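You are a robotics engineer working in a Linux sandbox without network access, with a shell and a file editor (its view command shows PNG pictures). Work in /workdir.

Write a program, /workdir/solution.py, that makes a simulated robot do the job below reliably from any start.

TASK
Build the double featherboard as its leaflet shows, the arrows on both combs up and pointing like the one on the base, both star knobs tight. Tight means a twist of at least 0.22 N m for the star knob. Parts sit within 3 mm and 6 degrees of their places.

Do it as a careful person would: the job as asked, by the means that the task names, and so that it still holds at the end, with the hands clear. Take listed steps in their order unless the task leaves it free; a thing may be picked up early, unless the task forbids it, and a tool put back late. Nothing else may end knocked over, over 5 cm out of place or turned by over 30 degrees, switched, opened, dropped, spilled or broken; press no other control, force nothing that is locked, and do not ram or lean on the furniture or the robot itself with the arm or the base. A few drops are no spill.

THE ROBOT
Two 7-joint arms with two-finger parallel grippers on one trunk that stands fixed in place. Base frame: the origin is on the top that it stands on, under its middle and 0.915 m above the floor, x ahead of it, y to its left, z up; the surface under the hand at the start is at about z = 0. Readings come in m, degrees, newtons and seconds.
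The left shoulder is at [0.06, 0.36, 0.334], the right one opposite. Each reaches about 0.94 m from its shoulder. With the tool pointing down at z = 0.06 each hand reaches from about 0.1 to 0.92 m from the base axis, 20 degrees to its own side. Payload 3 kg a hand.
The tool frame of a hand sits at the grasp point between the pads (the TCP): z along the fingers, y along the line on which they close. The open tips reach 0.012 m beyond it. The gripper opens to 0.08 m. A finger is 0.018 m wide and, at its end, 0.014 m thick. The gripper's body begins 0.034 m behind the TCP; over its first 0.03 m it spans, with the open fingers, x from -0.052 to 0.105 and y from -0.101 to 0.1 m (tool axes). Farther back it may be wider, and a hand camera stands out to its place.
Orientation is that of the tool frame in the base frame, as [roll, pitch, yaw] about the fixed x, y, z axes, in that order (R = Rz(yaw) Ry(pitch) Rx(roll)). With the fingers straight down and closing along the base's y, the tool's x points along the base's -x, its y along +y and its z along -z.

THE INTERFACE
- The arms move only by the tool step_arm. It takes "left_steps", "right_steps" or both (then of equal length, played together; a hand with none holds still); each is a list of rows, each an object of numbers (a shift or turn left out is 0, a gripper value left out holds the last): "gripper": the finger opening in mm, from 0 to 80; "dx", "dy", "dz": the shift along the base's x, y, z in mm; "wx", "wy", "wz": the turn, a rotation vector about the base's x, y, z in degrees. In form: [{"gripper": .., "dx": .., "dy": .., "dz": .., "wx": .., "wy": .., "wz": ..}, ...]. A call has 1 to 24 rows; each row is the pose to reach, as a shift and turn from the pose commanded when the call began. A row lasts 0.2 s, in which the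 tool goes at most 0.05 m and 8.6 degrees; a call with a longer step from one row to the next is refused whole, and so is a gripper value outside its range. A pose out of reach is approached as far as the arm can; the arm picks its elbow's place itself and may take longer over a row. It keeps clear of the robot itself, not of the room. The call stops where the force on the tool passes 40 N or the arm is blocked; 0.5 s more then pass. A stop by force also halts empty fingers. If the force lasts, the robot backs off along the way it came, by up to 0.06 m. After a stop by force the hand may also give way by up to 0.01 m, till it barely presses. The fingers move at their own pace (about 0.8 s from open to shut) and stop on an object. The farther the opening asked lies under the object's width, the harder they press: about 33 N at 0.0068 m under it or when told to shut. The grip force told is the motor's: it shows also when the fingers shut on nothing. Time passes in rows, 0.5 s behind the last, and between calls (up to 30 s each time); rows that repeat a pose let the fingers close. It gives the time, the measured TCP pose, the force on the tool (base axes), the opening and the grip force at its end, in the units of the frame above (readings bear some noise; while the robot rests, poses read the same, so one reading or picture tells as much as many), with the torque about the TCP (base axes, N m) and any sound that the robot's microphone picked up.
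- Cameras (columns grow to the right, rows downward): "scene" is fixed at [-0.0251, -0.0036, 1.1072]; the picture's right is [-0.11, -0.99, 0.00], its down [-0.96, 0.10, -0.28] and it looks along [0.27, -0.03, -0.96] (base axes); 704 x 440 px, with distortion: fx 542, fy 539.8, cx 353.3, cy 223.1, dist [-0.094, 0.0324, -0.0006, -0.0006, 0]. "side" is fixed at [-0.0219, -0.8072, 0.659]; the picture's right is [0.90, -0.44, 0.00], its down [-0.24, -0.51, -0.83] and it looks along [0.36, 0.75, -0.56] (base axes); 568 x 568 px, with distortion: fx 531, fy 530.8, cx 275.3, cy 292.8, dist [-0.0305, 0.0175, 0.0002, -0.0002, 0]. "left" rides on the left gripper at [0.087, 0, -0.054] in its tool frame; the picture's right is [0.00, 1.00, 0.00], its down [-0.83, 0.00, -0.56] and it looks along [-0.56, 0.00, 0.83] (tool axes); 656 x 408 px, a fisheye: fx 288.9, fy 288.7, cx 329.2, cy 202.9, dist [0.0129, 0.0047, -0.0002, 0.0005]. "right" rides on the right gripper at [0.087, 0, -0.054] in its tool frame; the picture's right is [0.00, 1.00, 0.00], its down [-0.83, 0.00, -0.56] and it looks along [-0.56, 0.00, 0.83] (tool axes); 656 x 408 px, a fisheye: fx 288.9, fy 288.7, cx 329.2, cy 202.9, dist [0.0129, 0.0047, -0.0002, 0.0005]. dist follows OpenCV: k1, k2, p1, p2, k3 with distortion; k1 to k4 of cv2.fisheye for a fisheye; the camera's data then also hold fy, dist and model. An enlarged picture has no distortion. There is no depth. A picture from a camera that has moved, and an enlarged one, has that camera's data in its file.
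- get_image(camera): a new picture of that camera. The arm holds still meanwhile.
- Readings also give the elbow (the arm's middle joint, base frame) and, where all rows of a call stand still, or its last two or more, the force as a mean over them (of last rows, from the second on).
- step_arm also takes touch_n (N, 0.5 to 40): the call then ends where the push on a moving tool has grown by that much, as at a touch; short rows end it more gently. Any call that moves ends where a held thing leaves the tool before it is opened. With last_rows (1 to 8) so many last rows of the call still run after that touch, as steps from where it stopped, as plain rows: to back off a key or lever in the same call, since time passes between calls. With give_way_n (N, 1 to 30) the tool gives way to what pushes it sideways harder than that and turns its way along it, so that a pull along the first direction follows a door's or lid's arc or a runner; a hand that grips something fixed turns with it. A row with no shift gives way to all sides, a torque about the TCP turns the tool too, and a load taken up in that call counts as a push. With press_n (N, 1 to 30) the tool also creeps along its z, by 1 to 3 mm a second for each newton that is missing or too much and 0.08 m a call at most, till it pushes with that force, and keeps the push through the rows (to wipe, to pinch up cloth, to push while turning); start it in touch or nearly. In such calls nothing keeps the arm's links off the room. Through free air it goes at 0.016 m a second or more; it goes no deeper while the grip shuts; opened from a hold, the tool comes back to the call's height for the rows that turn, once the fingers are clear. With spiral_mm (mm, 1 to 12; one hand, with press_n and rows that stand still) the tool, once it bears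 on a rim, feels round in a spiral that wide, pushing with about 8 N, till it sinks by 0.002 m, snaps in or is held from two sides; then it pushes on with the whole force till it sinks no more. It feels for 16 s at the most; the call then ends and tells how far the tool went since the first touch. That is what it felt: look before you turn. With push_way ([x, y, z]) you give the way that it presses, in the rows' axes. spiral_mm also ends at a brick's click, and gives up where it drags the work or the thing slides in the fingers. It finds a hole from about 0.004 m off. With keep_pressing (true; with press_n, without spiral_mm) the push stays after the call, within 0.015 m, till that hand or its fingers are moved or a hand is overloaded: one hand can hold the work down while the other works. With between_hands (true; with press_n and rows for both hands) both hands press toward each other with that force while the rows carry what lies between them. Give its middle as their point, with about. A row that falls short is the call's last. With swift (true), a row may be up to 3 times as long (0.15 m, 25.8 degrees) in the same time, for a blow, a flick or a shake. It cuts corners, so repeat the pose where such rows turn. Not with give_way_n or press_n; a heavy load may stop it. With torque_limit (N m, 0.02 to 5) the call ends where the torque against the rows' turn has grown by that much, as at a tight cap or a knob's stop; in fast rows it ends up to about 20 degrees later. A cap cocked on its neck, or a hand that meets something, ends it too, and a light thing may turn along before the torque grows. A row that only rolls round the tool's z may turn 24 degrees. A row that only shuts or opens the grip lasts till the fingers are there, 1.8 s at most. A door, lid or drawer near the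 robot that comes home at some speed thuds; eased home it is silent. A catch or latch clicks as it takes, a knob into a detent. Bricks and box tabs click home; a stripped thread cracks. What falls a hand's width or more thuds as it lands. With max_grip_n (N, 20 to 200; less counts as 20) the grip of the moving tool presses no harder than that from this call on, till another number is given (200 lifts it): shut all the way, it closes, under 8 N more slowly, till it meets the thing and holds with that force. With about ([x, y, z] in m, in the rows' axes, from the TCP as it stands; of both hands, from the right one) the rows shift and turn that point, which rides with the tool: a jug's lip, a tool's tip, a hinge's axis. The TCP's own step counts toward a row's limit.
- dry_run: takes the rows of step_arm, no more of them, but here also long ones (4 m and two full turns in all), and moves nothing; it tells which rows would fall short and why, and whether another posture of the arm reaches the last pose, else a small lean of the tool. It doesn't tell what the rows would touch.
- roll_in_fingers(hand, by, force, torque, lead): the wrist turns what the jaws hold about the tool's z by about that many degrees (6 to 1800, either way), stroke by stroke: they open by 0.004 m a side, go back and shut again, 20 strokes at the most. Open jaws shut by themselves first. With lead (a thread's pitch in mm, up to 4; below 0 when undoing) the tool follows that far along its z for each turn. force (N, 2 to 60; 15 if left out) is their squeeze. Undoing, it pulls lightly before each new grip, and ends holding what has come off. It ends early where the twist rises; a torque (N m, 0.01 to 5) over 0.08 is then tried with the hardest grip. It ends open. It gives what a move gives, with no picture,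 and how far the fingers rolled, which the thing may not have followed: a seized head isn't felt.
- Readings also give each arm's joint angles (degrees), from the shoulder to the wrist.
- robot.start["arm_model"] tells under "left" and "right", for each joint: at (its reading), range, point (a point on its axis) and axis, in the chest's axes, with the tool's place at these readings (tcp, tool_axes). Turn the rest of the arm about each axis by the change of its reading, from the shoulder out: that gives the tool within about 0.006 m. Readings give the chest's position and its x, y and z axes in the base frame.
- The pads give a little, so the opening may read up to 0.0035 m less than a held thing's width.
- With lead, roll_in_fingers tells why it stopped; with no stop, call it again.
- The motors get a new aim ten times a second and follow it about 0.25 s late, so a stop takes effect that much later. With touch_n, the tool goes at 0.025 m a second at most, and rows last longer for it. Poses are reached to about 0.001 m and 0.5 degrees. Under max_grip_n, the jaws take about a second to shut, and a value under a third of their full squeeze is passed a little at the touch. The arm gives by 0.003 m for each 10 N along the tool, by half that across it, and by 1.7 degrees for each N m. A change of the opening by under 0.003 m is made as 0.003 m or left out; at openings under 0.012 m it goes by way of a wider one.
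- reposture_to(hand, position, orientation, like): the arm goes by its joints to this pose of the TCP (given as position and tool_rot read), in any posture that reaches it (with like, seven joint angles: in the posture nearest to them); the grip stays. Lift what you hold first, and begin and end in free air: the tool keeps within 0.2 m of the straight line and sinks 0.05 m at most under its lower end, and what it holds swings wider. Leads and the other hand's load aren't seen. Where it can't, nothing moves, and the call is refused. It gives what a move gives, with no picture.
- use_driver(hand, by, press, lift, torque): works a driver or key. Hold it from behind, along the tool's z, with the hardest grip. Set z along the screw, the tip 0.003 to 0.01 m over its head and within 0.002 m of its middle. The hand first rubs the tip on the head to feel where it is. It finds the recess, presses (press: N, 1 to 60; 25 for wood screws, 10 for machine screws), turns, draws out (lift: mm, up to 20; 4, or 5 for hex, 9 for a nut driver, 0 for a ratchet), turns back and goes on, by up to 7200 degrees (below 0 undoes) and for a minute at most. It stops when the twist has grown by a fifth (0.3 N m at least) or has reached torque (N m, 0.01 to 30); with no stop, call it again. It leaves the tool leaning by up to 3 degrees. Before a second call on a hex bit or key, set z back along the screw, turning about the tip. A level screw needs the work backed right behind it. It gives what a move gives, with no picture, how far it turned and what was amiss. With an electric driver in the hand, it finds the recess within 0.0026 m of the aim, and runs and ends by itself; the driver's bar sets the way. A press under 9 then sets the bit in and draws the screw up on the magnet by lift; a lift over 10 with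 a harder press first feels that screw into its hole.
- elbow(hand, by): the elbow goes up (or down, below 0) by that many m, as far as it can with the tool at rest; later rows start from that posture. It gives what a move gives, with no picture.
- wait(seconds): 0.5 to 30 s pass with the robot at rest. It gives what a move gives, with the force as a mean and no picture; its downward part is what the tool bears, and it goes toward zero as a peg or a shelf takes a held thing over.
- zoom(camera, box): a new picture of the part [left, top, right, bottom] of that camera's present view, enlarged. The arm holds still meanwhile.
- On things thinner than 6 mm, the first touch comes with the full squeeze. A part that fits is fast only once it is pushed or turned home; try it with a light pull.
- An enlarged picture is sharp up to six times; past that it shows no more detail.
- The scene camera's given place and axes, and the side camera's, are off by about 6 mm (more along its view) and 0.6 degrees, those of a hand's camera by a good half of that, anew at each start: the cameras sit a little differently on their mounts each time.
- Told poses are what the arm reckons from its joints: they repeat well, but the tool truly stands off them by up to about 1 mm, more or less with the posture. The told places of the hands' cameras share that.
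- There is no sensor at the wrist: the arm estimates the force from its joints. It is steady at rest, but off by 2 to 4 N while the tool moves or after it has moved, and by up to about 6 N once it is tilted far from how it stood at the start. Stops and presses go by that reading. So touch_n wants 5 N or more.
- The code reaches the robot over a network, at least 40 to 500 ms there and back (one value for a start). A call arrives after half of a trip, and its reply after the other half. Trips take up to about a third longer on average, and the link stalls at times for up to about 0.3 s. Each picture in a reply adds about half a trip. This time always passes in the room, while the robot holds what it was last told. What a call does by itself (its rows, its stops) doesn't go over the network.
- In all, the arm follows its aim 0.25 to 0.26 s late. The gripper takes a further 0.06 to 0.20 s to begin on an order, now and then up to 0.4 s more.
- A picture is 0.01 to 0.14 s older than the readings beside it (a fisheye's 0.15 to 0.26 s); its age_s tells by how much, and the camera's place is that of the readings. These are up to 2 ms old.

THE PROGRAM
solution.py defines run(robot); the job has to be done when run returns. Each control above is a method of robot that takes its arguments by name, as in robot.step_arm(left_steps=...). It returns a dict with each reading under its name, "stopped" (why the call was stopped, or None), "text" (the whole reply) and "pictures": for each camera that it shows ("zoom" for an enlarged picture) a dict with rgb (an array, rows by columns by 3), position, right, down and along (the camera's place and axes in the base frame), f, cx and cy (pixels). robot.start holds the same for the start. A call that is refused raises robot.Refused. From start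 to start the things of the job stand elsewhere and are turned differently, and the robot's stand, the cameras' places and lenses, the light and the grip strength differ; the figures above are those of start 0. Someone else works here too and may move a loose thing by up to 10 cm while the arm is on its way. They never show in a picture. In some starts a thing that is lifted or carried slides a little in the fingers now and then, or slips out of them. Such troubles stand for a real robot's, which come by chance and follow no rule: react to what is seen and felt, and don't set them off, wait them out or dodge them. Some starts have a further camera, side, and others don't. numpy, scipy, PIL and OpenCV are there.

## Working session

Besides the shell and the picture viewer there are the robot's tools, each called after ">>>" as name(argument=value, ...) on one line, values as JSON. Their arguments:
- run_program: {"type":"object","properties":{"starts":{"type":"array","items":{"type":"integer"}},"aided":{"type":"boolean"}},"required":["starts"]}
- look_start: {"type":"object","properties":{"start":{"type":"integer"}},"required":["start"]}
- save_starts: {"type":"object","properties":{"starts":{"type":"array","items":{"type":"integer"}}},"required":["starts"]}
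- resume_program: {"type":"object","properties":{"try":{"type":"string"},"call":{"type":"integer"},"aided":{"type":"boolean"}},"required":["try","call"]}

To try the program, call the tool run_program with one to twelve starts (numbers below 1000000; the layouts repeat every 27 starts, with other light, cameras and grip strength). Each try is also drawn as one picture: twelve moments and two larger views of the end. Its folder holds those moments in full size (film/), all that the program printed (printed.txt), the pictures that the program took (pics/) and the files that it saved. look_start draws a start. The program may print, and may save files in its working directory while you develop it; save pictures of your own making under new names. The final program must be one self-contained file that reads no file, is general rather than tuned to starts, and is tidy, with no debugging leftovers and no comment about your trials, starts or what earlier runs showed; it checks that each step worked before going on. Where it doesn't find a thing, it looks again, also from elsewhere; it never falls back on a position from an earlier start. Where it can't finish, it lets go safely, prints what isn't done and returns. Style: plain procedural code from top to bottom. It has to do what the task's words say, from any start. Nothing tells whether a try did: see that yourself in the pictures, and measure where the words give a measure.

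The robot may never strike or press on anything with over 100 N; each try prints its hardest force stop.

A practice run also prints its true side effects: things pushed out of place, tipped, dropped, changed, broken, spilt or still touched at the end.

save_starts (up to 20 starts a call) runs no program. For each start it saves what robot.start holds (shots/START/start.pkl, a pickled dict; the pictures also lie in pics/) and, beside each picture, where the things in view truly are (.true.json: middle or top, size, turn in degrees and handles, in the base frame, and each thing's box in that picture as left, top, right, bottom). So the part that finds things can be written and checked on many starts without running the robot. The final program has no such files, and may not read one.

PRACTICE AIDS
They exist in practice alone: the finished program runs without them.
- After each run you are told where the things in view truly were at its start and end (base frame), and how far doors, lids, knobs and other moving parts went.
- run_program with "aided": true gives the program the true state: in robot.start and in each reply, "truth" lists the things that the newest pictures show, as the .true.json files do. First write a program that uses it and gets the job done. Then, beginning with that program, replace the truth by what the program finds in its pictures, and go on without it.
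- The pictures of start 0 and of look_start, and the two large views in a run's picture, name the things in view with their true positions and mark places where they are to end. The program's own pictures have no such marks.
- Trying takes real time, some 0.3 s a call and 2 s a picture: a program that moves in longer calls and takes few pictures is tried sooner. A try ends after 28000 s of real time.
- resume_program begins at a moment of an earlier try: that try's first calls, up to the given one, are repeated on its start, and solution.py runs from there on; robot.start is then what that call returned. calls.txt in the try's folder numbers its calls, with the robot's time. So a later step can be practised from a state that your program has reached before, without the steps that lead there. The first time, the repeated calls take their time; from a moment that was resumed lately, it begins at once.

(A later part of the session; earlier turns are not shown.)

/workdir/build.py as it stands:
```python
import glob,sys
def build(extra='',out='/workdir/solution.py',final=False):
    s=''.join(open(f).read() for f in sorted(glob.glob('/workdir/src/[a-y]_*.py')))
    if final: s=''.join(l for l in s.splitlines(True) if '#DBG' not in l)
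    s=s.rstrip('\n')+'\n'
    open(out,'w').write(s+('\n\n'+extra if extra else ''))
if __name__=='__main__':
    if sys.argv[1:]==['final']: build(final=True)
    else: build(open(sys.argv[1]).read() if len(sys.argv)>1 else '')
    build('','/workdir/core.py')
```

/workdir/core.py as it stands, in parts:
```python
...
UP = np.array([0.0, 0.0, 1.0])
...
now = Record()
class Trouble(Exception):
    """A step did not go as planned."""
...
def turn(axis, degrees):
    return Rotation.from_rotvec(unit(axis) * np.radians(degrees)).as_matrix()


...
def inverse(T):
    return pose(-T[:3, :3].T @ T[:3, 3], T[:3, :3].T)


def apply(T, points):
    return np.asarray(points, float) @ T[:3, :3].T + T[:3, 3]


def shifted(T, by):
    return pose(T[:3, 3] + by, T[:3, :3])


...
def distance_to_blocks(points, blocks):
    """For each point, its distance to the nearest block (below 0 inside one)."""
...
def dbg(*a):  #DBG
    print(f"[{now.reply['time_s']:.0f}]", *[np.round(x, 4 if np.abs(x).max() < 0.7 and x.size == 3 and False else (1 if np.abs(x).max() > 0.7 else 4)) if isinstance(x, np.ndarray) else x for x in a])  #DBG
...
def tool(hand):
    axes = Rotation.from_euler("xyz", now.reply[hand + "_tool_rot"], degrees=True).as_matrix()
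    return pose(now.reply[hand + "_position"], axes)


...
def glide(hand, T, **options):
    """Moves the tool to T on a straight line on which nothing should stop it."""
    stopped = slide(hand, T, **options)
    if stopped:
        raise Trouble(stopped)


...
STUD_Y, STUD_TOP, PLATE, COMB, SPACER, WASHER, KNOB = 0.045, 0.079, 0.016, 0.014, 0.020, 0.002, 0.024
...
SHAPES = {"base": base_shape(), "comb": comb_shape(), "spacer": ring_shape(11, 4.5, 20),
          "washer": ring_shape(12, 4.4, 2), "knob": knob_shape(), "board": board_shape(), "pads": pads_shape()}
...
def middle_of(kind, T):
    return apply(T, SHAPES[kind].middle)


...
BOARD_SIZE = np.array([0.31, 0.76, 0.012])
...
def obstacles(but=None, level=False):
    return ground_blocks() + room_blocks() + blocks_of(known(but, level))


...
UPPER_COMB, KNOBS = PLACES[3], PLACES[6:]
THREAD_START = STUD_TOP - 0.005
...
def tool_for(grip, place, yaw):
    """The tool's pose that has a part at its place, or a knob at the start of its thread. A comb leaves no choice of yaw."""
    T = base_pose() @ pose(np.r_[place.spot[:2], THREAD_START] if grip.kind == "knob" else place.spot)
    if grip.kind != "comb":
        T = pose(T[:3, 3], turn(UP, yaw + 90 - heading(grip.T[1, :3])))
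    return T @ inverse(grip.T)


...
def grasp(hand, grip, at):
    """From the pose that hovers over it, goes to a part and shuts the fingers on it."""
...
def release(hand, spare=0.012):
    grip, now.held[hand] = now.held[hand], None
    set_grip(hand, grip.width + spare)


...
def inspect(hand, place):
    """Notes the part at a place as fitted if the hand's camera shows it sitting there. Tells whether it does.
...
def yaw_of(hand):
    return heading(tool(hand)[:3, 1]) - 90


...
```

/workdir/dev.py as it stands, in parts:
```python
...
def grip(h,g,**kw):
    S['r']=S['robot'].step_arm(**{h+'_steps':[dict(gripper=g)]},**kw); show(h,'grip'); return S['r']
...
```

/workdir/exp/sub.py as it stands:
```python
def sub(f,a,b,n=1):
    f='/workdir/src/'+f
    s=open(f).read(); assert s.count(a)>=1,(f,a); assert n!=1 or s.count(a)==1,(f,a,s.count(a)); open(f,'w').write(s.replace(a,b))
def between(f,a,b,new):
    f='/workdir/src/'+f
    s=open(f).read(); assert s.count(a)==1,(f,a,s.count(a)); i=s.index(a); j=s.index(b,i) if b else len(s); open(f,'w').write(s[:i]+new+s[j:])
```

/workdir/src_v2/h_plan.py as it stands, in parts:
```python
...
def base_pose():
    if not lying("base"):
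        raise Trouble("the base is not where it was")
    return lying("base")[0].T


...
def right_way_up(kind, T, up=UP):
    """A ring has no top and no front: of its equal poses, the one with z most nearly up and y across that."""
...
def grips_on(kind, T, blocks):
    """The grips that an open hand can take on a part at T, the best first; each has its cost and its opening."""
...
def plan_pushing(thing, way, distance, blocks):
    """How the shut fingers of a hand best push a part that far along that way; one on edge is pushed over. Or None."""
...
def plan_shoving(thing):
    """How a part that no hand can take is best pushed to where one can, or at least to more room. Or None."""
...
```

View /workdir/viz/a.png

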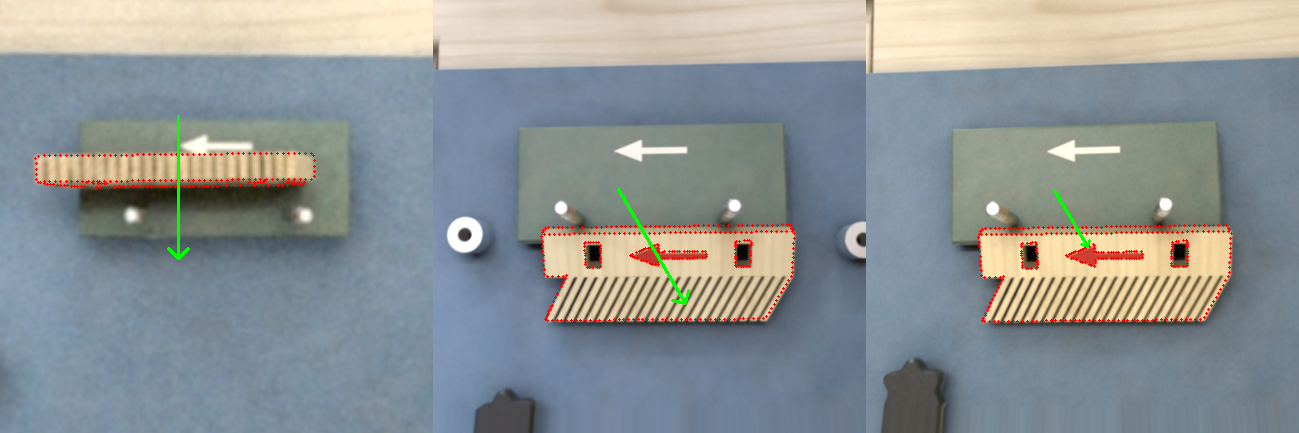

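```bash
cd /workdir/exp; export OMP_NUM_THREADS=1 OPENBLAS_NUM_THREADS=1; python3 - <<'EOF'
from sub import *
between('h_plan.py','def plan_shoving(thing):',None,'''def plan_shoving(thing):
    """How a part that no hand can take is best pushed to where one can, or at least to more room. Or None."""
    kind, options, plans = thing.kind, [], []
    blocks = [one for one in obstacles(but=thing) if distance_to_blocks(thing.T[None, :3, 3], [one])[0] < 0.4]
    points = apply(thing.T, SHAPES[kind].edges[::3, :3]) + 0.005 * UP
    on_edge = kind == "comb" and abs(thing.T[2, 2]) < 0.5
    for bearing, distance in itertools.product(range(0, 360, 30), (0.04, 0.08, 0.125) if kind == "comb" else (0.025, 0.05)):
        way = base_pose()[:3, :3] @ turn(UP, bearing)[:, 0]
        path = points + np.arange(0, distance + 0.001, 0.005)[:, None, None] * way
        rooms = np.array([distance_to_blocks(path, [one]).min(1) for one in blocks])
        if (rooms.min(1) > np.minimum(rooms[:, 0], 0.003) - 0.002).all():
            end = apply(inverse(now.board), middle_of(kind, thing.T) + distance * way)
            off_board = (np.abs(end[:2]) > BOARD_SIZE[:2] / 2 - 0.02).any()
            squareness = abs(way @ thing.T[:3, 2]) * 10 if on_edge else np.abs(way @ thing.T[:3, :2]).max() * 4 * (kind == "comb")
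            options.append((400 * distance + 150 * off_board - 3000 * min(0.03, rooms[2:, -1].min()) - 100 * squareness, way, distance))
    for cost, way, distance in sorted(options, key=lambda option: option[0]):
        plan = len(plans) < 4 and plan_pushing(thing, way, distance, blocks)
        if plan:
            grips = [] if on_edge else grips_on(kind, right_way_up(kind, shifted(thing.T, distance * way)), blocks)
            plan.cost += cost + min([250] + [grip.cost for grip in grips])
            plans.append(plan)
    return min(plans, key=lambda plan: plan.cost, default=None)
''')
EOF
cd ..; python3 build.py; cd exp; python3 c3.py | grep -v 'comb on base'; ls ../runs/030_start83/pics | sed -n '1,2000p' | grep -E '^2[56][0-9].*png' | tr '\n' ' '; ls ../runs/030_start83/ | grep pkl | tr '\n' ' '; grep -nE 'DROP' ../runs/030_start83/printed.txt ../runs/030_start96/printed.txt
```

```text
030_start81 3 s []
  in base frame [-33.94 -98.64   5.98] [-18.66  55.69  69.14] [[0.01, 0.01, -1.0], [0.05, -1.0, -0.01], [-1.0, -0.05, -0.01]]
  grips 14
  shove ('right', array([-40.  ,  -0.12,  -0.04]), array([  3.69, -22.24,  61.06]), np.float64(0.0), np.float64(-716.1040128200175)) 1 s
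030_start88 3 s []
  in base frame [  5.13 -66.33  -1.72] [62.41 85.66 33.74] [[0.93, 0.0, 0.36], [-0.01, 1.0, 0.01], [-0.36, -0.02, 0.93]]
  grips 0
  shove ('right', array([69.36, 39.87, -0.01]), array([-17.34, -19.11,  36.25]), np.float64(0.0), np.float64(-109.09498686977216)) 3 s
030_start96 4 s []
  in base frame [  5.09 -64.82  -2.07] [63.45 87.66 33.26] [[0.94, 0.01, 0.34], [-0.01, 1.0, 0.02], [-0.34, -0.02, 0.94]]
  grips 0
  shove ('right', array([40.  ,  0.05,  0.01]), array([-12.67,  12.17,  35.95]), np.float64(0.0), np.float64(-148.73128359676898)) 5 s
259_right.png 260_zoom.png 261_zoom.png 262_zoom.png 263_zoom.png 264_zoom.png 266_zoom.png 267_zoom.png v001_52_hover.pkl v002_68_base.pkl v003_68_held.pkl v004_102_base.pkl v005_102_inspect.pkl v006_154_base.pkl v007_154_inspect.pkl v008_160_hover.pkl v009_163_hover.pkl v010_167_hover.pkl v011_185_base.pkl v012_185_held.pkl v013_210_base.pkl v014_210_inspect.pkl v015_217_hover.pkl v016_243_held.pkl v017_266_base.pkl v018_266_base.pkl v019_266_base.pkl v020_270_held.pkl v021_309_base.pkl v022_309_inspect.pkl v023_315_hover.pkl v024_330_base.pkl v025_330_held.pkl v026_346_base.pkl v027_346_held.pkl v028_351_base.pkl v029_351_inspect.pkl v030_360_hover.pkl v031_378_base.pkl v032_378_held.pkl v033_395_base.pkl v034_395_inspect.pkl v035_401_hover.pkl v036_417_base.pkl v037_417_held.pkl v038_447_base.pkl v039_447_inspect.pkl v040_458_hover.pkl v041_470_hover.pkl v042_500_base.pkl v043_500_inspect.pkl v044_506_hover.pkl v045_544_base.pkl v046_544_inspect.pkl v047_554_hover.pkl v048_589_base.pkl v049_589_inspect.pkl v050_598_hover.pkl v051_619_base.pkl v052_619_inspect.pkl v053_625_hover.pkl v054_645_base.pkl v055_645_inspect.pkl v056_912_hover.pkl ../runs/030_start83/printed.txt:10:[73] DROP lower comb 0.03 -0.005
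../runs/030_start83/printed.txt:30:[190] DROP lower comb -0.005 -0.015
../runs/030_start83/printed.txt:80:[421] DROP second spacer 0.003 -0.015
../runs/030_start96/printed.txt:10:[68] DROP lower comb 0.038 0.015
../runs/030_start96/printed.txt:31:[178] DROP lower comb 0.02 0.013
../runs/030_start96/printed.txt:109:[693] DROP second spacer -0.012 -0.004
../runs/030_start96/printed.txt:143:[886] DROP upper comb 0.06 0.002
../runs/030_start96/printed.txt:193:[1119] DROP upper comb 0.004 -0.005
../runs/030_start96/printed.txt:240:[1347] DROP second washer 0.009 -0.01
```

```bash
cd /workdir; cat > exp/drops.py <<'EOF'
_thread = thread_on_stud
_run = run
_centre = centre_comb
def thread_on_stud(hand, place, plan):
    todo = now.drops.get(place.name)
    if todo:
        dx, dy = todo.pop(0)
        grip = now.held[hand]
        seat = tool_for(grip, place, yaw_of(hand))
        at = shifted(seat, (STUD_TOP + 0.022 - (THREAD_START if grip.kind == "knob" else place.spot[2])) * UP + [dx, dy, 0])
        glide(hand, at)
        dbg('DROP', place.name, dx, dy)
        now.spot = apply(tool(hand) @ grip.T, SHAPES[grip.kind].middle)
        release(hand, 0.016)
        raise Trouble("dropped on purpose")
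    return _thread(hand, place, plan)
def centre_comb(hand, place, lift):
    if place is UPPER_COMB and lift and now.misplace:
        place = Record(spot=np.array([0.0019, 0, 0]))
    return _centre(hand, place, lift)
def run(robot):
    r = np.random.default_rng(int(abs(robot.start['left_position'][0] * 1e4 + robot.start['right_position'][1] * 1e5)))
    pick = lambda lo, hi: [(round(r.uniform(lo, hi), 3), round(r.uniform(-0.02, 0.02), 3))]
    now.drops = {r.choice(["lower comb", "upper comb"]): pick(-0.02, 0.07), r.choice(["first spacer", "second spacer"]): pick(-0.03, 0.03),
                 r.choice(["first washer", "second washer"]): pick(-0.03, 0.03), r.choice(["first knob", "second knob"]): pick(-0.03, 0.03)}
    now.misplace = r.random() < 0.6
    print(now.drops, now.misplace)
    _run(robot)
EOF
python3 build.py exp/drops.py
```

```text
(no output)
```

>>> run_program(starts=[81,83,89])

```text
start 81: the program ran to its end; ended at 1043 s after 682 calls; force stops 0; side effects: none; picture: runs/032_start81/film.png
truly, at the start (base frame, m): maple featherboard comb middle [0.285, 0.234, 0.027], turned -90.0 degrees; aluminium spacer middle [0.45, -0.34, 0.022], turned -113.0 degrees; brass washer middle [0.27, -0.235, 0.021], turned 180.0 degrees; maple featherboard comb middle [0.415, 0.234, 0.027], turned -90.0 degrees; aluminium spacer middle [0.311, -0.369, 0.022], turned -108.0 degrees; brass washer middle [0.36, -0.235, 0.021], turned 180.0 degrees; star knob middle [0.211, -0.208, 0.024], turned -163.0 degrees; star knob middle [0.367, -0.086, 0.024], turned 94.0 degrees; fixings box latch middle [0.464, -0.691, 0.141], turned to 0.0 degrees (shut 0.0, open 100.0); steel bench weight middle [0.32, -0.641, 0.101], turned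 -90.0 degrees; featherboard leaflet middle [0.638, 0.24, 0.133], turned -91.0 degrees; ear defenders middle [0.58, -0.516, 0.041], turned -90.0 degrees; dowel box lid middle [0.32, -0.641, 0.068], turned -96.0 degrees; trivet leaflet middle [0.631, -0.2, 0.133], turned -90.0 degrees; hinge middle [0.53, -0.745, 0.093], turned -90.0 degrees; dowel box middle [0.32, -0.641, 0.03], turned -96.0 degrees
truly, at the end (base frame, m): maple featherboard comb middle [0.325, -0.003, 0.035], turned -92.0 degrees; aluminium spacer middle [0.31, 0.042, 0.052], turned -118.0 degrees; brass washer middle [0.287, 0.048, 0.029], turned -11.0 degrees; maple featherboard comb middle [0.326, -0.004, 0.068], turned -90.0 degrees; aluminium spacer middle [0.309, -0.047, 0.052], turned -61.0 degrees; brass washer middle [0.31, 0.042, 0.08], turned -131.0 degrees; star knob middle [0.153, -0.223, 0.015], turned -26.0 degrees; star knob middle [0.408, -0.199, 0.03], turned 91.0 degrees; fixings box latch middle [0.464, -0.691, 0.141], turned to 0.0 degrees (shut 0.0, open 100.0); steel bench weight middle [0.32, -0.641, 0.101], turned -90.0 degrees; ear defenders middle [0.58, -0.516, 0.041], turned -90.0 degrees; dowel box lid middle [0.32, -0.641, 0.068], turned -96.0 degrees; featherboard leaflet middle [0.638, 0.24, 0.133], turned -91.0 degrees; trivet leaflet middle [0.631, -0.2, 0.133], turned -90.0 degrees; dowel box middle [0.32, -0.641, 0.03], turned -96.0 degrees
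truly, parts that move: fixings box latch turns from 0 (shut) to 100 (open) degrees: 0 at the start, 0 to 0 on the way, 0 at the end
, [412, -165, 24], 1, 0.53), ('knob', [211, -211, 24], 1, 0.69), ('base', [287, -3, 28], 0, 0.62)]
[944] base left 0.54 at [ 0.3095 -0.0027  0.0123] moved [-0.1  0.7  0.5] yaw -0.9
[944] inspect left second washer 0.11 False off [2.8 0.4 0. ] tilt 0.0 yaw -0.0
[944] on top left [('base', [286, -2, 28], 0, 0.62), ('washer', [287, 48, 29], 2, 0.77)]
[944] plan right washer plan_fitting lean 1 yaw -180 cost 188 323
[956] hover right washer 0.76 then 0.74 colour True at [0.3098 0.0432 0.079 ] moved [23.  -4.5 49.9] tilt 12
At the second washer: the washer is not where it was
[964] scan left [0.2868 0.0478 0.012 ] [('knob', [412, -165, 24], 1, 0.53), ('knob', [211, -211, 24], 1, 0.69), ('base', [286, -3, 28], 0, 0.61)]
[976] base left 0.57 at [ 0.3096 -0.0022  0.0122] moved [0.3106 0.6853 0.3667] yaw -0.7
[976] inspect left second washer 0.10 False off [2.6 0.3 0. ] tilt 0.0 yaw 0.0
[976] on top left [('base', [287, -2, 28], 0, 0.61), ('washer', [287, 48, 29], 1, 0.8)]
[976] plan left washer plan_fitting lean 1 yaw -180 cost 190 297
[987] hover left washer 0.78 then 0.77 colour True at [0.3107 0.0434 0.0788] moved [23.7 -4.7 49.8] tilt 12
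At the second washer: the washer is not where it was
[994] scan left [0.287  0.0481 0.012 ] [('knob', [412, -165, 24], 1, 0.53), ('knob', [211, -211, 24], 1, 0.69), ('base', [286, -3, 28], 0, 0.63)]
[1006] base left 0.57 at [ 0.3092 -0.0024  0.0122] moved [-0.1  0.8  0.4] yaw -0.8
[1006] inspect left second washer 0.11 False off [ 2.8  0.3 -0. ] tilt 0.0 yaw -0.0
[1006] on top left [('base', [286, -2, 28], 0, 0.63), ('washer', [287, 48, 29], 1, 0.78)]
[1006] plan right washer plan_fitting lean 1 yaw -180 cost 190 318
[1017] hover right washer 0.71 then 0.66 colour True at [0.3095 0.0432 0.079 ] moved [22.8 -4.6 50. ] tilt 12
At the second washer: the washer is not where it was
[1025] scan left [0.2866 0.0479 0.012 ] [('knob', [412, -165, 24], 1, 0.53), ('knob', [211, -211, 24], 1, 0.69), ('base', [286, -3, 28], 0, 0.63)]
[1038] base left 0.58 at [ 0.3094 -0.0024  0.0122] moved [-0.0028  0.6358  0.328 ] yaw -0.6
[1038] inspect left second washer 0.11 False off [2.6 0.3 0. ] tilt 0.0 yaw -0.0
[1038] on top left [('base', [286, -2, 28], 0, 0.63), ('washer', [287, 48, 29], 1, 0.79)]
Stopping: the second washer kept going wrong
[1043] crept [0.2 0.5 1.1] [0.1 0.2 0.5] 108
Not done: the second washer is not fitted, the first knob is not fitted, the second knob is not fitted, the first knob is not tight, the second knob is not tight

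start 83: the program ran to its end; ended at 1996 s after 966 calls; force stops 1, the hardest at 40 N; side effects: none; picture: runs/032_start83/film.png
truly, at the start (base frame, m): maple featherboard comb middle [0.285, 0.234, 0.027], turned -90.0 degrees; aluminium spacer middle [0.488, 0.09, 0.022], turned -10.0 degrees; brass washer middle [0.27, -0.235, 0.021], turned 180.0 degrees; maple featherboard comb middle [0.415, 0.234, 0.027], turned -90.0 degrees; aluminium spacer middle [0.379, 0.124, 0.022], turned 119.0 degrees; brass washer middle [0.36, -0.235, 0.021], turned 180.0 degrees; star knob middle [0.304, -0.286, 0.024], turned -104.0 degrees; star knob middle [0.419, -0.235, 0.024], turned -52.0 degrees; trivet leaflet middle [0.631, -0.2, 0.133], turned -90.0 degrees; featherboard leaflet middle [0.631, 0.24, 0.133], turned -90.0 degrees; ear defenders middle [0.58, -0.516, 0.041], turned -90.0 degrees; fixings box latch middle [0.464, -0.691, 0.141], turned to 0.0 degrees (shut 0.0, open 100.0); steel bench weight middle [0.32, -0.641, 0.101], turned -90.0 degrees; hinge middle [0.53, -0.745, 0.093], turned -90.0 degrees; dowel box lid middle [0.32, -0.641, 0.068], turned -96.0 degrees
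truly, at the end (base frame, m): maple featherboard comb middle [0.325, -0.001, 0.035], turned -91.0 degrees; aluminium spacer middle [0.309, -0.044, 0.052], turned -55.0 degrees; brass washer middle [0.309, -0.044, 0.077], turned -166.0 degrees; maple featherboard comb middle [0.323, -0.001, 0.069], turned -91.0 degrees; aluminium spacer middle [0.311, 0.045, 0.052], turned -18.0 degrees; brass washer middle [0.31, 0.045, 0.077], turned -152.0 degrees; star knob middle [0.309, -0.045, 0.09], turned -4.0 degrees; star knob middle [0.311, 0.045, 0.09], turned 140.0 degrees; fixings box latch middle [0.464, -0.691, 0.141], turned to 0.0 degrees (shut 0.0, open 100.0); steel bench weight middle [0.32, -0.641, 0.101], turned -90.0 degrees; ear defenders middle [0.58, -0.516, 0.041], turned -90.0 degrees; dowel box lid middle [0.32, -0.641, 0.068], turned -96.0 degrees; featherboard leaflet middle [0.631, 0.24, 0.133], turned -90.0 degrees; trivet leaflet middle [0.631, -0.2, 0.133], turned -90.0 degrees; dowel box middle [0.32, -0.641, 0.03], turned -96.0 degrees
truly, parts that move: fixings box latch turns from 0 (shut) to 100 (open) degrees: 0 at the start, 0 to 0 on the way, 0 at the end
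9] moved [ 0.6  0.9 -0. ] yaw -0.8
[1754] inspect right second knob 0.56 True off [-0.1  0.1  6.5] tilt 0.2 yaw 24.0
[1760] base right 0.48 at [ 0.3096 -0.0002  0.012 ] moved [-0.1558 -0.1898  0.132 ] yaw -1.1
[1760] inspect right second knob 0.56 True off [-0.3  0.3  6.3] tilt 0.2 yaw 24.4
[1777] stroke right -157 23 snug False to go 6.3 opening 0.0354 twist 0.11 [-1.8, -6.0, 12.6]
[1791] stroke right -157 23 snug False to go 5.7 opening 0.0354 twist 0.17 [2.2, -1.7, 11.8]
[1805] stroke right -158 23 snug False to go 5.1 opening 0.0354 twist -0.04 [-3.8, -6.2, 13.1]
[1819] stroke right -158 22 snug False to go 4.4 opening 0.0357 twist 0.04 [0.2, -4.7, 12.0]
[1834] stroke right -158 23 snug False to go 3.8 opening 0.0357 twist 0.04 [0.8, -5.8, 11.8]
[1847] stroke right -158 22 snug False to go 3.2 opening 0.0357 twist 0.06 [2.0, -3.1, 10.2]
[1861] stroke right -158 22 snug False to go 2.6 opening 0.0357 twist 0.13 [1.9, -0.8, 10.3]
[1875] stroke right -159 21 snug False to go 1.9 opening 0.0357 twist 0.17 [0.8, -4.4, 8.5]
[1890] stroke right -159 21 snug False to go 1.3 opening 0.0357 twist 0.1 [1.6, -4.6, 9.1]
[1904] stroke right -159 21 snug False to go 0.7 opening 0.0357 twist 0.02 [2.8, -5.5, 9.9]
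[1918] stroke right -159 21 snug False to go 0.1 opening 0.0354 twist 0.2 [2.4, -3.0, 12.2]
[1929] STOP step_arm stopped in row 5 (right hand): the torque grew by the amount asked; the commanded pose is now the measured one
[1929] stroke right -159 -177 snug True to go -0.6 opening 0.0354 twist -0.03 [-2.0, -1.0, -0.2]
[1950] wring True [33 38 44 48 50 41 60 64 58] [357 360 360 360 360 364 364 364 364 367] idle -0.01 force [3.3, -0.4, 10.3] 20.7
[1958] base right 0.45 at [0.3102 0.0003 0.0119] moved [ 0.6864  0.5222 -0.096 ] yaw -1.2
[1958] inspect right second knob 0.54 True off [-0.3959  0.4419 -0.2584] tilt 0.2 yaw 51.5
[1958] watch 0.66 [-1.9 -0.2 -0.2] tilt 0.3 yaw 0.2
[1964] base right 0.43 at [0.3101 0.0003 0.012 ] moved [-0.133  -0.0357  0.0936] yaw -1.1
[1964] inspect right first knob 0.55 True off [-0.0954  0.3901 -0.5155] tilt 0.1 yaw 28.3
[1981] wring True [45 52 54] [354 357 360 364] idle 0.11 force [0.3, -5.9, 14.7] 21.2
[1990] base right 0.41 at [0.3101 0.0003 0.012 ] moved [-0.0087  0.0149  0.0254] yaw -1.1
[1990] inspect right first knob 0.50 True off [-0.1339  0.3988 -0.4108] tilt 0.1 yaw 27.4
[1990] watch 0.62 [-1.8 -0.1 -0.4] tilt 0.3 yaw -0.2
[1996] crept [0.2 0.6 1.5] [0.1 0.2 0.5] 125
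The featherboard is built and both knobs are tight.

start 89: the program ran to its end; ended at 1375 s after 833 calls; force stops 4, the hardest at 40 N; side effects: none; picture: runs/032_start89/film.png
truly, at the start (base frame, m): maple featherboard comb middle [0.285, 0.284, 0.027], turned -90.0 degrees; aluminium spacer middle [0.188, -0.127, 0.011], turned 90.0 degrees; brass washer middle [0.27, -0.185, 0.021], turned -180.0 degrees; maple featherboard comb middle [0.415, 0.284, 0.027], turned -90.0 degrees; aluminium spacer middle [0.193, 0.099, 0.01], turned -54.0 degrees; brass washer middle [0.36, -0.185, 0.021], turned -180.0 degrees; star knob middle [0.424, -0.113, 0.024], turned 62.0 degrees; star knob middle [0.452, -0.039, 0.024], turned 97.0 degrees; trivet leaflet middle [0.631, -0.15, 0.133], turned -90.0 degrees; featherboard leaflet middle [0.631, 0.29, 0.133], turned -90.0 degrees; ear defenders middle [0.58, -0.466, 0.041], turned -90.0 degrees; blue kit board middle [0.36, 0.05, 0.01], turned -90.0 degrees
truly, at the end (base frame, m): maple featherboard comb middle [0.321, 0.051, 0.035], turned -86.0 degrees; aluminium spacer middle [0.31, 0.006, 0.052], turned 65.0 degrees; brass washer middle [0.307, 0.095, 0.077], turned -161.0 degrees; maple featherboard comb middle [0.322, 0.051, 0.069], turned -88.0 degrees; aluminium spacer middle [0.307, 0.095, 0.052], turned -44.0 degrees; brass washer middle [0.31, 0.006, 0.077], turned -80.0 degrees; star knob middle [0.31, 0.006, 0.09], turned -109.0 degrees; star knob middle [0.307, 0.096, 0.09], turned 5.0 degrees; fixings box latch middle [0.464, -0.641, 0.141], turned to 0.0 degrees (shut 0.0, open 100.0); steel bench weight middle [0.32, -0.591, 0.101], turned -90.0 degrees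; ear defenders middle [0.58, -0.466, 0.041], turned -90.0 degrees; dowel box lid middle [0.32, -0.591, 0.068], turned -96.0 degrees; featherboard leaflet middle [0.631, 0.29, 0.133], turned -90.0 degrees; dowel box middle [0.32, -0.591, 0.03], turned -96.0 degrees; fixings box lid middle [0.53, -0.791, 0.15], turned -90.0 degrees; trivet leaflet middle [0.631, -0.15, 0.133], turned -90.0 degrees
truly, parts that move: fixings box latch turns from 0 (shut) to 100 (open) degrees: 0 at the start, 0 to 0 on the way, 0 at the end
ft second knob 0.64 True off [ 0.0855 -0.4975  0.5506] tilt 0.0 yaw 10.7
[1247] stroke left -47 -227 snug False to go 0.6 opening 0.0355 twist 0.19 [-0.1, 2.8, 8.9]
[1255] STOP step_arm stopped in row 2 (left hand): the force on the tool passed its limit at 40 N (the readings are from after the stop); the commanded pose is now the mea
[1255] stroke left -47 -47 snug True to go -0.1 opening 0.0355 twist 0.22 [-1.0, 1.5, 2.3]
[1277] wring False [  4  21   0  10   0 -11  -1  -1   2  10  10 -11] [355 355 355 355 355 355 355 355 355 355 355 355 355] idle 0.2 force [-1.0, 1.9, 1.3] 17.8
[1283] STOP step_arm stopped in row 3 (left hand): the force on the tool passed its limit at 40 N (the readings are from after the stop); the commanded pose is now the mea
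[1283] stroke left -11 -11 snug True to go -0.2 opening 0.0357 twist 0.16 [-0.9, 1.0, 0.2]
[1304] wring False [ 3  5 14 19  5 -4  6 -8  5 -3 19 10] [357 355 355 355 355 355 355 355 355 355 355 355 355] idle 0.17 force [0.9, 0.9, 0.6] 17.3
[1309] base left 0.59 at [0.3081 0.0513 0.0121] moved [-0.8  0.1  0. ] yaw 2.6
[1309] inspect left second knob 0.58 True off [ 0.1161 -0.4426 -0.1306] tilt 0.1 yaw 22.7
[1313] base left 0.59 at [0.3084 0.0514 0.0121] moved [0.3174 0.1173 0.0087] yaw 2.5
[1313] inspect left second knob 0.57 True off [ 0.0053 -0.3692 -0.1166] tilt 0.1 yaw 22.6
[1324] STOP step_arm stopped in row 16 (left hand): the torque grew by the amount asked; the commanded pose is now the measured one
[1324] stroke left 25 -84 snug True to go -0.1 opening 0.0358 twist -0.01 [1.5, 1.1, 1.8]
[1334] wring True [34 36 39] [355 355 358 362] idle 0.25 force [2.5, 3.8, 6.2] 19.9
[1340] base left 0.57 at [0.3084 0.0514 0.012 ] moved [-0.0944 -0.0182 -0.038 ] yaw 2.6
[1340] inspect left second knob 0.58 True off [-0.0357 -0.3599 -0.2705] tilt 0.0 yaw 33.1
[1340] watch 0.68 [-1.1 -0.4 -0.2] tilt 0.3 yaw -0.1
[1346] base left 0.59 at [0.308  0.0506 0.0121] moved [-0.3 -0.8  0.1] yaw 1.8
[1346] inspect left first knob 0.64 True off [ 0.0401  0.5497 -0.2557] tilt 0.1 yaw 51.4
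[1365] wring True [26 18 31 22 47 52 48 52 35] [358 358 358 358 362 364 364 364 364 366] idle 0.2 force [-1.9, 5.4, 14.4] 20.8
[1371] base left 0.57 at [0.3082 0.0505 0.0119] moved [ 0.1528 -0.046  -0.1694] yaw 1.7
[1371] inspect left first knob 0.62 True off [ 0.0707  0.392  -0.2295] tilt 0.1 yaw 40.1
[1371] watch 0.71 [-1.   0.6 -0.1] tilt 0.3 yaw 0.5
[1375] crept [0.2 0.5 0.9] [0.1 0.2 0.5] 99
The featherboard is built and both knobs are tight.
```

```bash
cd /workdir; cat > story.sh <<'EOF'
grep -E 'DROP|^At |shove|put down|inspect.*True|Stopping|watch|STOP.*(force|left the|block)|SPIRAL|plan |grasp.*False|Looking|While|centre|^\{' $1/printed.txt | cut -c1-${2:-170}
EOF
for s in 81 83; do echo == $s; sh story.sh runs/032_start$s; done
```

```text
== 81
{np.str_('lower comb'): [(0.002, -0.016)], np.str_('first spacer'): [(-0.029, -0.004)], np.str_('first washer'): [(-0.02, -0.009)], np.str_('second knob'): [(-0.003, -0.0
[26] plan right knob plan_setting_down lean 0 yaw 4 cost 0 57
[60] put down right knob tilt 0 at [ 0.4099 -0.1625  0.024 ] lean 0
[72] plan right comb plan_fitting lean 10 yaw 90 cost 20 138
[94] DROP lower comb 0.002 -0.016
At the lower comb: dropped on purpose
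[111] plan right comb plan_handover lean 3 yaw -251 cost 155 407
[178] centre [-0.6  0.3 15.5] 0.036315708906675764
[184] inspect left lower comb 0.76 True off [-0.8 -0.1 -0.3] tilt 0.5 yaw -0.1
[184] plan right spacer plan_fitting lean 0 yaw -90 cost 1 99
[211] DROP first spacer -0.029 -0.004
At the first spacer: dropped on purpose
[232] plan left spacer plan_fitting lean 8 yaw -8 cost 69 164
[239] plan left spacer plan_fitting lean 0 yaw -180 cost 32 151
[286] inspect left first spacer 0.76 True off [-0.391  -0.0762 -0.1824] tilt 0.2 yaw -0.0
[286] plan left spacer plan_fitting lean 1 yaw -30 cost 10 313
At the second spacer: the left hand got no proper hold of a spacer
[318] plan right spacer plan_fitting lean 0 yaw -45 cost 0 124
[370] inspect right second spacer 0.63 True off [0.3479 0.166  0.1062] tilt 0.1 yaw -0.0
[370] plan left comb plan_handover lean 10 yaw 90 cost 20 267
[440] centre [ 0.4 -0.4 50.2] -0.09509400129703428
[446] centre [ 1.8 -0.3 50.2] -0.047824760610762095
[450] inspect right upper comb 0.72 True off [ 2.2 -0.2  1.2] tilt 6.8 yaw -0.1
[450] plan left washer plan_fitting lean 1 yaw 0 cost 114 270
[482] DROP first washer -0.02 -0.009
At the first washer: dropped on purpose
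[503] plan right washer plan_fitting lean 1 yaw -180 cost 161 272
At the first washer: the washer is not where it was
[536] plan right washer plan_fitting lean 1 yaw -45 cost 34 238
[577] inspect right first washer 0.70 True off [0.5 0.2 2.4] tilt 10.8 yaw -0.0
[577] plan left washer plan_fitting lean 1 yaw -180 cost 174 286
At the second washer: the washer is not where it was
[615] plan right washer plan_setting_down lean 35 yaw -180 cost 256 417
[627] plan right washer plan_fitting lean 10 yaw 0 cost 152 272
At the second washer: the right hand got no proper hold of a washer
[668] plan left washer plan_fitting lean 2 yaw -180 cost 191 300
At the second washer: the washer is not where it was
[698] plan right washer plan_fitting lean 1 yaw -180 cost 190 321
At the second washer: the washer is not where it was
[730] plan left washer plan_fitting lean 1 yaw -180 cost 191 299
At the second washer: the washer is not where it was
[760] plan right washer plan_fitting lean 1 yaw -180 cost 189 321
At the second washer: the washer is not where it was
[791] plan left washer plan_fitting lean 1 yaw -180 cost 189 296
At the second washer: the washer is not where it was
[820] plan right washer plan_fitting lean 1 yaw -180 cost 189 322
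At the second washer: the washer is not where it was
[850] plan left washer plan_fitting lean 1 yaw -180 cost 188 295
At the second washer: the washer is not where it was
[880] plan right washer plan_fitting lean 1 yaw -180 cost 188 322
At the second washer: the washer is not where it was
[915] plan left washer plan_fitting lean 1 yaw -180 cost 189 296
At the second washer: the washer is not where it was
[944] plan right washer plan_fitting lean 1 yaw -180 cost 188 323
At the second washer: the washer is not where it was
[976] plan left washer plan_fitting lean 1 yaw -180 cost 190 297
At the second washer: the washer is not where it was
[1006] plan right washer plan_fitting lean 1 yaw -180 cost 190 318
At the second washer: the washer is not where it was
Stopping: the second washer kept going wrong
== 83
{np.str_('lower comb'): [(0.011, -0.006)], np.str_('first spacer'): [(-0.029, -0.015)], np.str_('first washer'): [(0.029, -0.017)], np.str_('first knob'): [(-0.003, -0.02
[32] plan right comb plan_fitting lean 10 yaw 90 cost 20 148
[77] DROP lower comb 0.011 -0.006
At the lower comb: dropped on purpose
[109] plan right comb plan_handover lean 0 yaw 85 cost 33 406
[191] SPIRAL {} [-0.4 -0.4 77.6] [] [-4.3, -1.4, 7.9]
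[199] SPIRAL {'spiral_mm': 3} [-1.6 -3.  15. ] ['the left tool went since the first touch: [-0.0013, -0.0022, -0.0622]'] [-3.8, -1.4, 1.9]
[202] centre [-1.7 -3.1 15.1] 0.19717590959997175
[211] centre [ 0.8 -3.9 14.9] 0.27526348099029835
[224] inspect left lower comb 0.72 True off [ 0.8 -0.3  1.7] tilt 8.9 yaw 0.1
[233] plan left spacer plan_fitting lean 2 yaw -69 cost 25 149
[282] DROP first spacer -0.029 -0.015
At the first spacer: dropped on purpose
[301] shove left spacer [-0.025   0.0433 -0.    ] lean 0 at [0.3025 0.0042 0.06  ]
At the first spacer: no hand can take the spacer at [0.293 0.037 0.037], so it was pushed
[345] shove left spacer [-0.025   0.0433 -0.    ] lean 0 at [0.3026 0.004  0.0599]
At the first spacer: no hand can take the spacer at [0.293 0.037 0.037], so it was pushed
[387] plan left spacer plan_fitting lean 0 yaw -180 cost 38 158
[446] inspect left first spacer 0.60 True off [-0.5884 -0.1211 -0.3316] tilt 0.4 yaw -0.0
[446] plan left spacer plan_fitting lean 0 yaw 45 cost 0 86
[492] inspect left second spacer 0.57 True off [-0.1873 -0.1432 -0.1832] tilt 0.5 yaw -0.0
[492] plan left comb plan_handover lean 10 yaw 90 cost 20 269
[574] centre [-0.7 -0.2 49.8] 0.04551397218437327
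[581] centre [ 1.8  0.2 49.7] 0.030325760878438426
[588] inspect right upper comb 0.71 True off [2.4 0.1 0.9] tilt 6.5 yaw -0.1
[588] plan left washer plan_fitting lean 0 yaw 0 cost 21 252
[626] DROP first washer 0.029 -0.017
At the first washer: dropped on purpose
At the first washer: the washer can neither be taken nor pushed clear
[1000] plan right washer plan_fitting lean 1 yaw -45 cost 32 234
[1051] inspect right first washer 0.72 True off [0.6 0.1 1.2] tilt 7.8 yaw 0.0
[1051] plan right washer plan_fitting lean 3 yaw -30 cost 191 267
At the second washer: the right hand got no proper hold of a washer
[1100] plan left washer plan_fitting lean 10 yaw 15 cost 154 253
[1124] STOP step_arm stopped in row 1 (left hand): the force on the tool passed its limit at 40 N (the readings are from after the stop); the commanded pose is now the me
At the second washer: the left hand got no proper hold of a washer
[1157] plan right washer plan_fitting lean 0 yaw 0 cost 147 226
At the second washer: the washer is not where it was
[1190] plan left washer plan_fitting lean 10 yaw -165 cost 151 286
At the second washer: the left hand got no proper hold of a washer
[1245] plan right washer plan_fitting lean 10 yaw -180 cost 151 295
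[1301] inspect right second washer 0.73 True off [0.3 0.1 1.2] tilt 6.0 yaw 0.0
[1301] plan left knob plan_fitting lean 1 yaw -74 cost 0 162
[1343] DROP first knob -0.003 -0.02
At the first knob: dropped on purpose
[1370] plan right knob plan_setting_down lean 12 yaw -241 cost 0 59
[1438] inspect right first knob 0.57 True off [-0.2  0.1  6.8] tilt 0.2 yaw 6.1
[1445] inspect right first knob 0.53 True off [-0.   0.1  6.4] tilt 0.4 yaw 6.3
[1641] inspect right first knob 0.50 True off [-0.133   0.2837 -0.527 ] tilt 0.1 yaw 29.0
[1646] inspect right first knob 0.52 True off [-0.092   0.3793 -0.6022] tilt 0.1 yaw 29.3
[1678] inspect right first knob 0.49 True off [-0.1  0.3 -0.8] tilt 0.1 yaw 27.9
[1678] watch 0.64 [-1.7 -0.2 -0.6] tilt 0.3 yaw -0.4
[1678] plan left knob plan_fitting lean 22 yaw 3 cost 84 242
[1694] plan right knob plan_fitting lean 0 yaw -23 cost 0 70
[1754] inspect right second knob 0.56 True off [-0.1  0.1  6.5] tilt 0.2 yaw 24.0
[1760] inspect right second knob 0.56 True off [-0.3  0.3  6.3] tilt 0.2 yaw 24.4
[1958] inspect right second knob 0.54 True off [-0.3959  0.4419 -0.2584] tilt 0.2 yaw 51.5
[1958] watch 0.66 [-1.9 -0.2 -0.2] tilt 0.3 yaw 0.2
[1964] inspect right first knob 0.55 True off [-0.0954  0.3901 -0.5155] tilt 0.1 yaw 28.3
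[1990] inspect right first knob 0.50 True off [-0.1339  0.3988 -0.4108] tilt 0.1 yaw 27.4
[1990] watch 0.62 [-1.8 -0.1 -0.4] tilt 0.3 yaw -0.2
```

```bash
cd /workdir; sh story.sh runs/032_start89; grep -E 'over the stud' runs/032_*/printed.txt | cut -d: -f2 | cut -d']' -f2 | tr '\n' ' '
```

```text
{np.str_('upper comb'): [(-0.01, 0.009)], np.str_('second spacer'): [(0.02, 0.018)], np.str_('second washer'): [(0.026, -0.019)], np.str_('second knob'): [(-0.024, 0.008)
[27] plan right comb plan_fitting lean 11 yaw -270 cost 20 163
[78] centre [ 0.7  0.9 15.5] -0.09662216567990776
[84] centre [ 0.1  0.3 15.8] 0.2354110335848504
[89] inspect right lower comb 0.77 True off [-0.   0.6  2.3] tilt 11.4 yaw 0.1
[89] plan right spacer plan_fitting lean 0 yaw 0 cost 34 148
[130] inspect right first spacer 0.73 True off [0.082  0.0833 0.1242] tilt 0.0 yaw -0.0
[130] plan right spacer plan_setting_down lean 42 yaw 0 cost 116 259
[150] put down right spacer tilt 13 at [ 0.3331 -0.2699  0.0242] lean 35
[168] plan right spacer plan_fitting lean 10 yaw 2 cost 20 157
[176] plan left spacer plan_fitting lean 0 yaw -30 cost 0 189
[207] DROP second spacer 0.02 0.018
At the second spacer: dropped on purpose
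[223] plan left spacer plan_fitting lean 2 yaw 45 cost 18 105
[256] SPIRAL {} [ -0.  -45.3  71.7] [] [-0.2, 0.0, 1.5]
[265] inspect left second spacer 0.63 True off [-0.1735 -0.5003 -0.1267] tilt 0.3 yaw -0.0
[265] plan left comb plan_handover lean 4 yaw -269 cost 0 287
[321] DROP upper comb -0.01 0.009
At the upper comb: dropped on purpose
[354] shove left comb [0.04   0.0003 0.    ] lean 0 at [0.314  0.061  0.0563]
At the upper comb: no hand can take the comb at [0.356 0.062 0.051], so it was pushed
[403] shove left comb [-0.001  0.08   0.   ] lean 0 at [ 0.3832 -0.0356  0.0259]
At the upper comb: no hand can take the comb at [0.367 0.063 0.012], so it was pushed
[458] plan left comb plan_fitting lean 1 yaw -92 cost 27 75
[494] centre [-2.  -0.8 53.9] 0.7994703265829036
[500] centre [ 1.4 -0.5 52.4] -0.27624036915163397
[505] inspect left upper comb 0.72 True off [ 2.4 -0.7  0.3] tilt 4.8 yaw -0.5
[505] plan left washer plan_fitting lean 0 yaw -15 cost 22 229
[543] inspect left first washer 0.73 True off [ 0.2518 -0.091   0.6081] tilt 4.7 yaw -0.0
[543] plan right washer plan_fitting lean 0 yaw -15 cost 22 206
[569] DROP second washer 0.026 -0.019
At the second washer: dropped on purpose
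[600] plan left washer plan_fitting lean 5 yaw -90 cost 99 182
[643] inspect left second washer 0.73 True off [0.5 0.  0.9] tilt 5.2 yaw -0.0
[643] plan right knob plan_fitting lean 1 yaw -28 cost 0 58
[692] inspect right first knob 0.61 True off [-0.1  0.1  6.6] tilt 0.0 yaw 13.3
[697] inspect right first knob 0.62 True off [-0.   0.2  6.5] tilt 0.0 yaw 13.4
[862] inspect right first knob 0.65 True off [-0.1253  0.258  -0.3131] tilt 0.1 yaw -9.1
[862] watch 0.75 [-0.9  0.4 -0.4] tilt 0.3 yaw 0.2
[862] plan right knob plan_fitting lean 1 yaw 7 cost 0 50
[883] STOP reposture_to stopped (right hand): the held thing left the tool; the commanded pose is now the measured one
At the second knob: a knob slipped out of the right hand
[902] plan right knob plan_fitting lean 1 yaw -176 cost 0 84
[938] DROP second knob -0.024 0.008
At the second knob: dropped on purpose
[962] plan right knob plan_handover lean 10 yaw -217 cost 60 365
[1047] inspect left second knob 0.59 True off [-0.1 -0.5  6.5] tilt 0.1 yaw 2.7
[1051] inspect left second knob 0.61 True off [-0.1 -0.3  6.3] tilt 0.1 yaw 3.0
[1060] STOP step_arm stopped in row 3 (left hand): the force on the tool passed its limit at 40 N (the readings are from after the stop); the commanded pose is now the me
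[1206] STOP step_arm stopped in row 3 (left hand): the force on the tool passed its limit at 40 N (the readings are from after the stop); the commanded pose is now the me
[1232] inspect left second knob 0.66 True off [-0.4828  0.1629  0.3239] tilt 0.1 yaw 11.7
[1232] inspect left second knob 0.64 True off [ 0.0855 -0.4975  0.5506] tilt 0.0 yaw 10.7
[1255] STOP step_arm stopped in row 2 (left hand): the force on the tool passed its limit at 40 N (the readings are from after the stop); the commanded pose is now the me
[1283] STOP step_arm stopped in row 3 (left hand): the force on the tool passed its limit at 40 N (the readings are from after the stop); the commanded pose is now the me
[1309] inspect left second knob 0.58 True off [ 0.1161 -0.4426 -0.1306] tilt 0.1 yaw 22.7
[1313] inspect left second knob 0.57 True off [ 0.0053 -0.3692 -0.1166] tilt 0.1 yaw 22.6
[1340] inspect left second knob 0.58 True off [-0.0357 -0.3599 -0.2705] tilt 0.0 yaw 33.1
[1340] watch 0.68 [-1.1 -0.4 -0.2] tilt 0.3 yaw -0.1
[1346] inspect left first knob 0.64 True off [ 0.0401  0.5497 -0.2557] tilt 0.1 yaw 51.4
[1371] inspect left first knob 0.62 True off [ 0.0707  0.392  -0.2295] tilt 0.1 yaw 40.1
[1371] watch 0.71 [-1.   0.6 -0.1] tilt 0.3 yaw 0.5
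 over the stud [0.  0.1 5.3  over the stud [-0.9 -0.3  5.   over the stud [-0.4  0.3  5.3  over the stud [-0.2 -0.2  5.4  over the stud [-0.  -0.1  4.8  over the stud [-0.3  0.1  4.6  over the stud [ 0.  -0.1  5.4  over the stud [-0.3 -0.   4.8  over the stud [-0.4  0.1  5.   over the stud [-0.5 -0.7  5.2  over the stud [-0.5 -0.3  4.5  over the stud [-0.5 -0.3  4.5  over the stud [-0.4  0.1  4.5  over the stud [0.1 0.4 4.8  over the stud [-0.3 -0.1  4.8  over the stud [-0.2  0.   5.2  over the stud [-0.4  0.1  5.8  over the stud [-0.3  0.1  5.6  over the stud [-0.2  0.2  5.2  over the stud [ 0.9 -0.3  4.2  over the stud [-0.2 -0.2  5.5 
```

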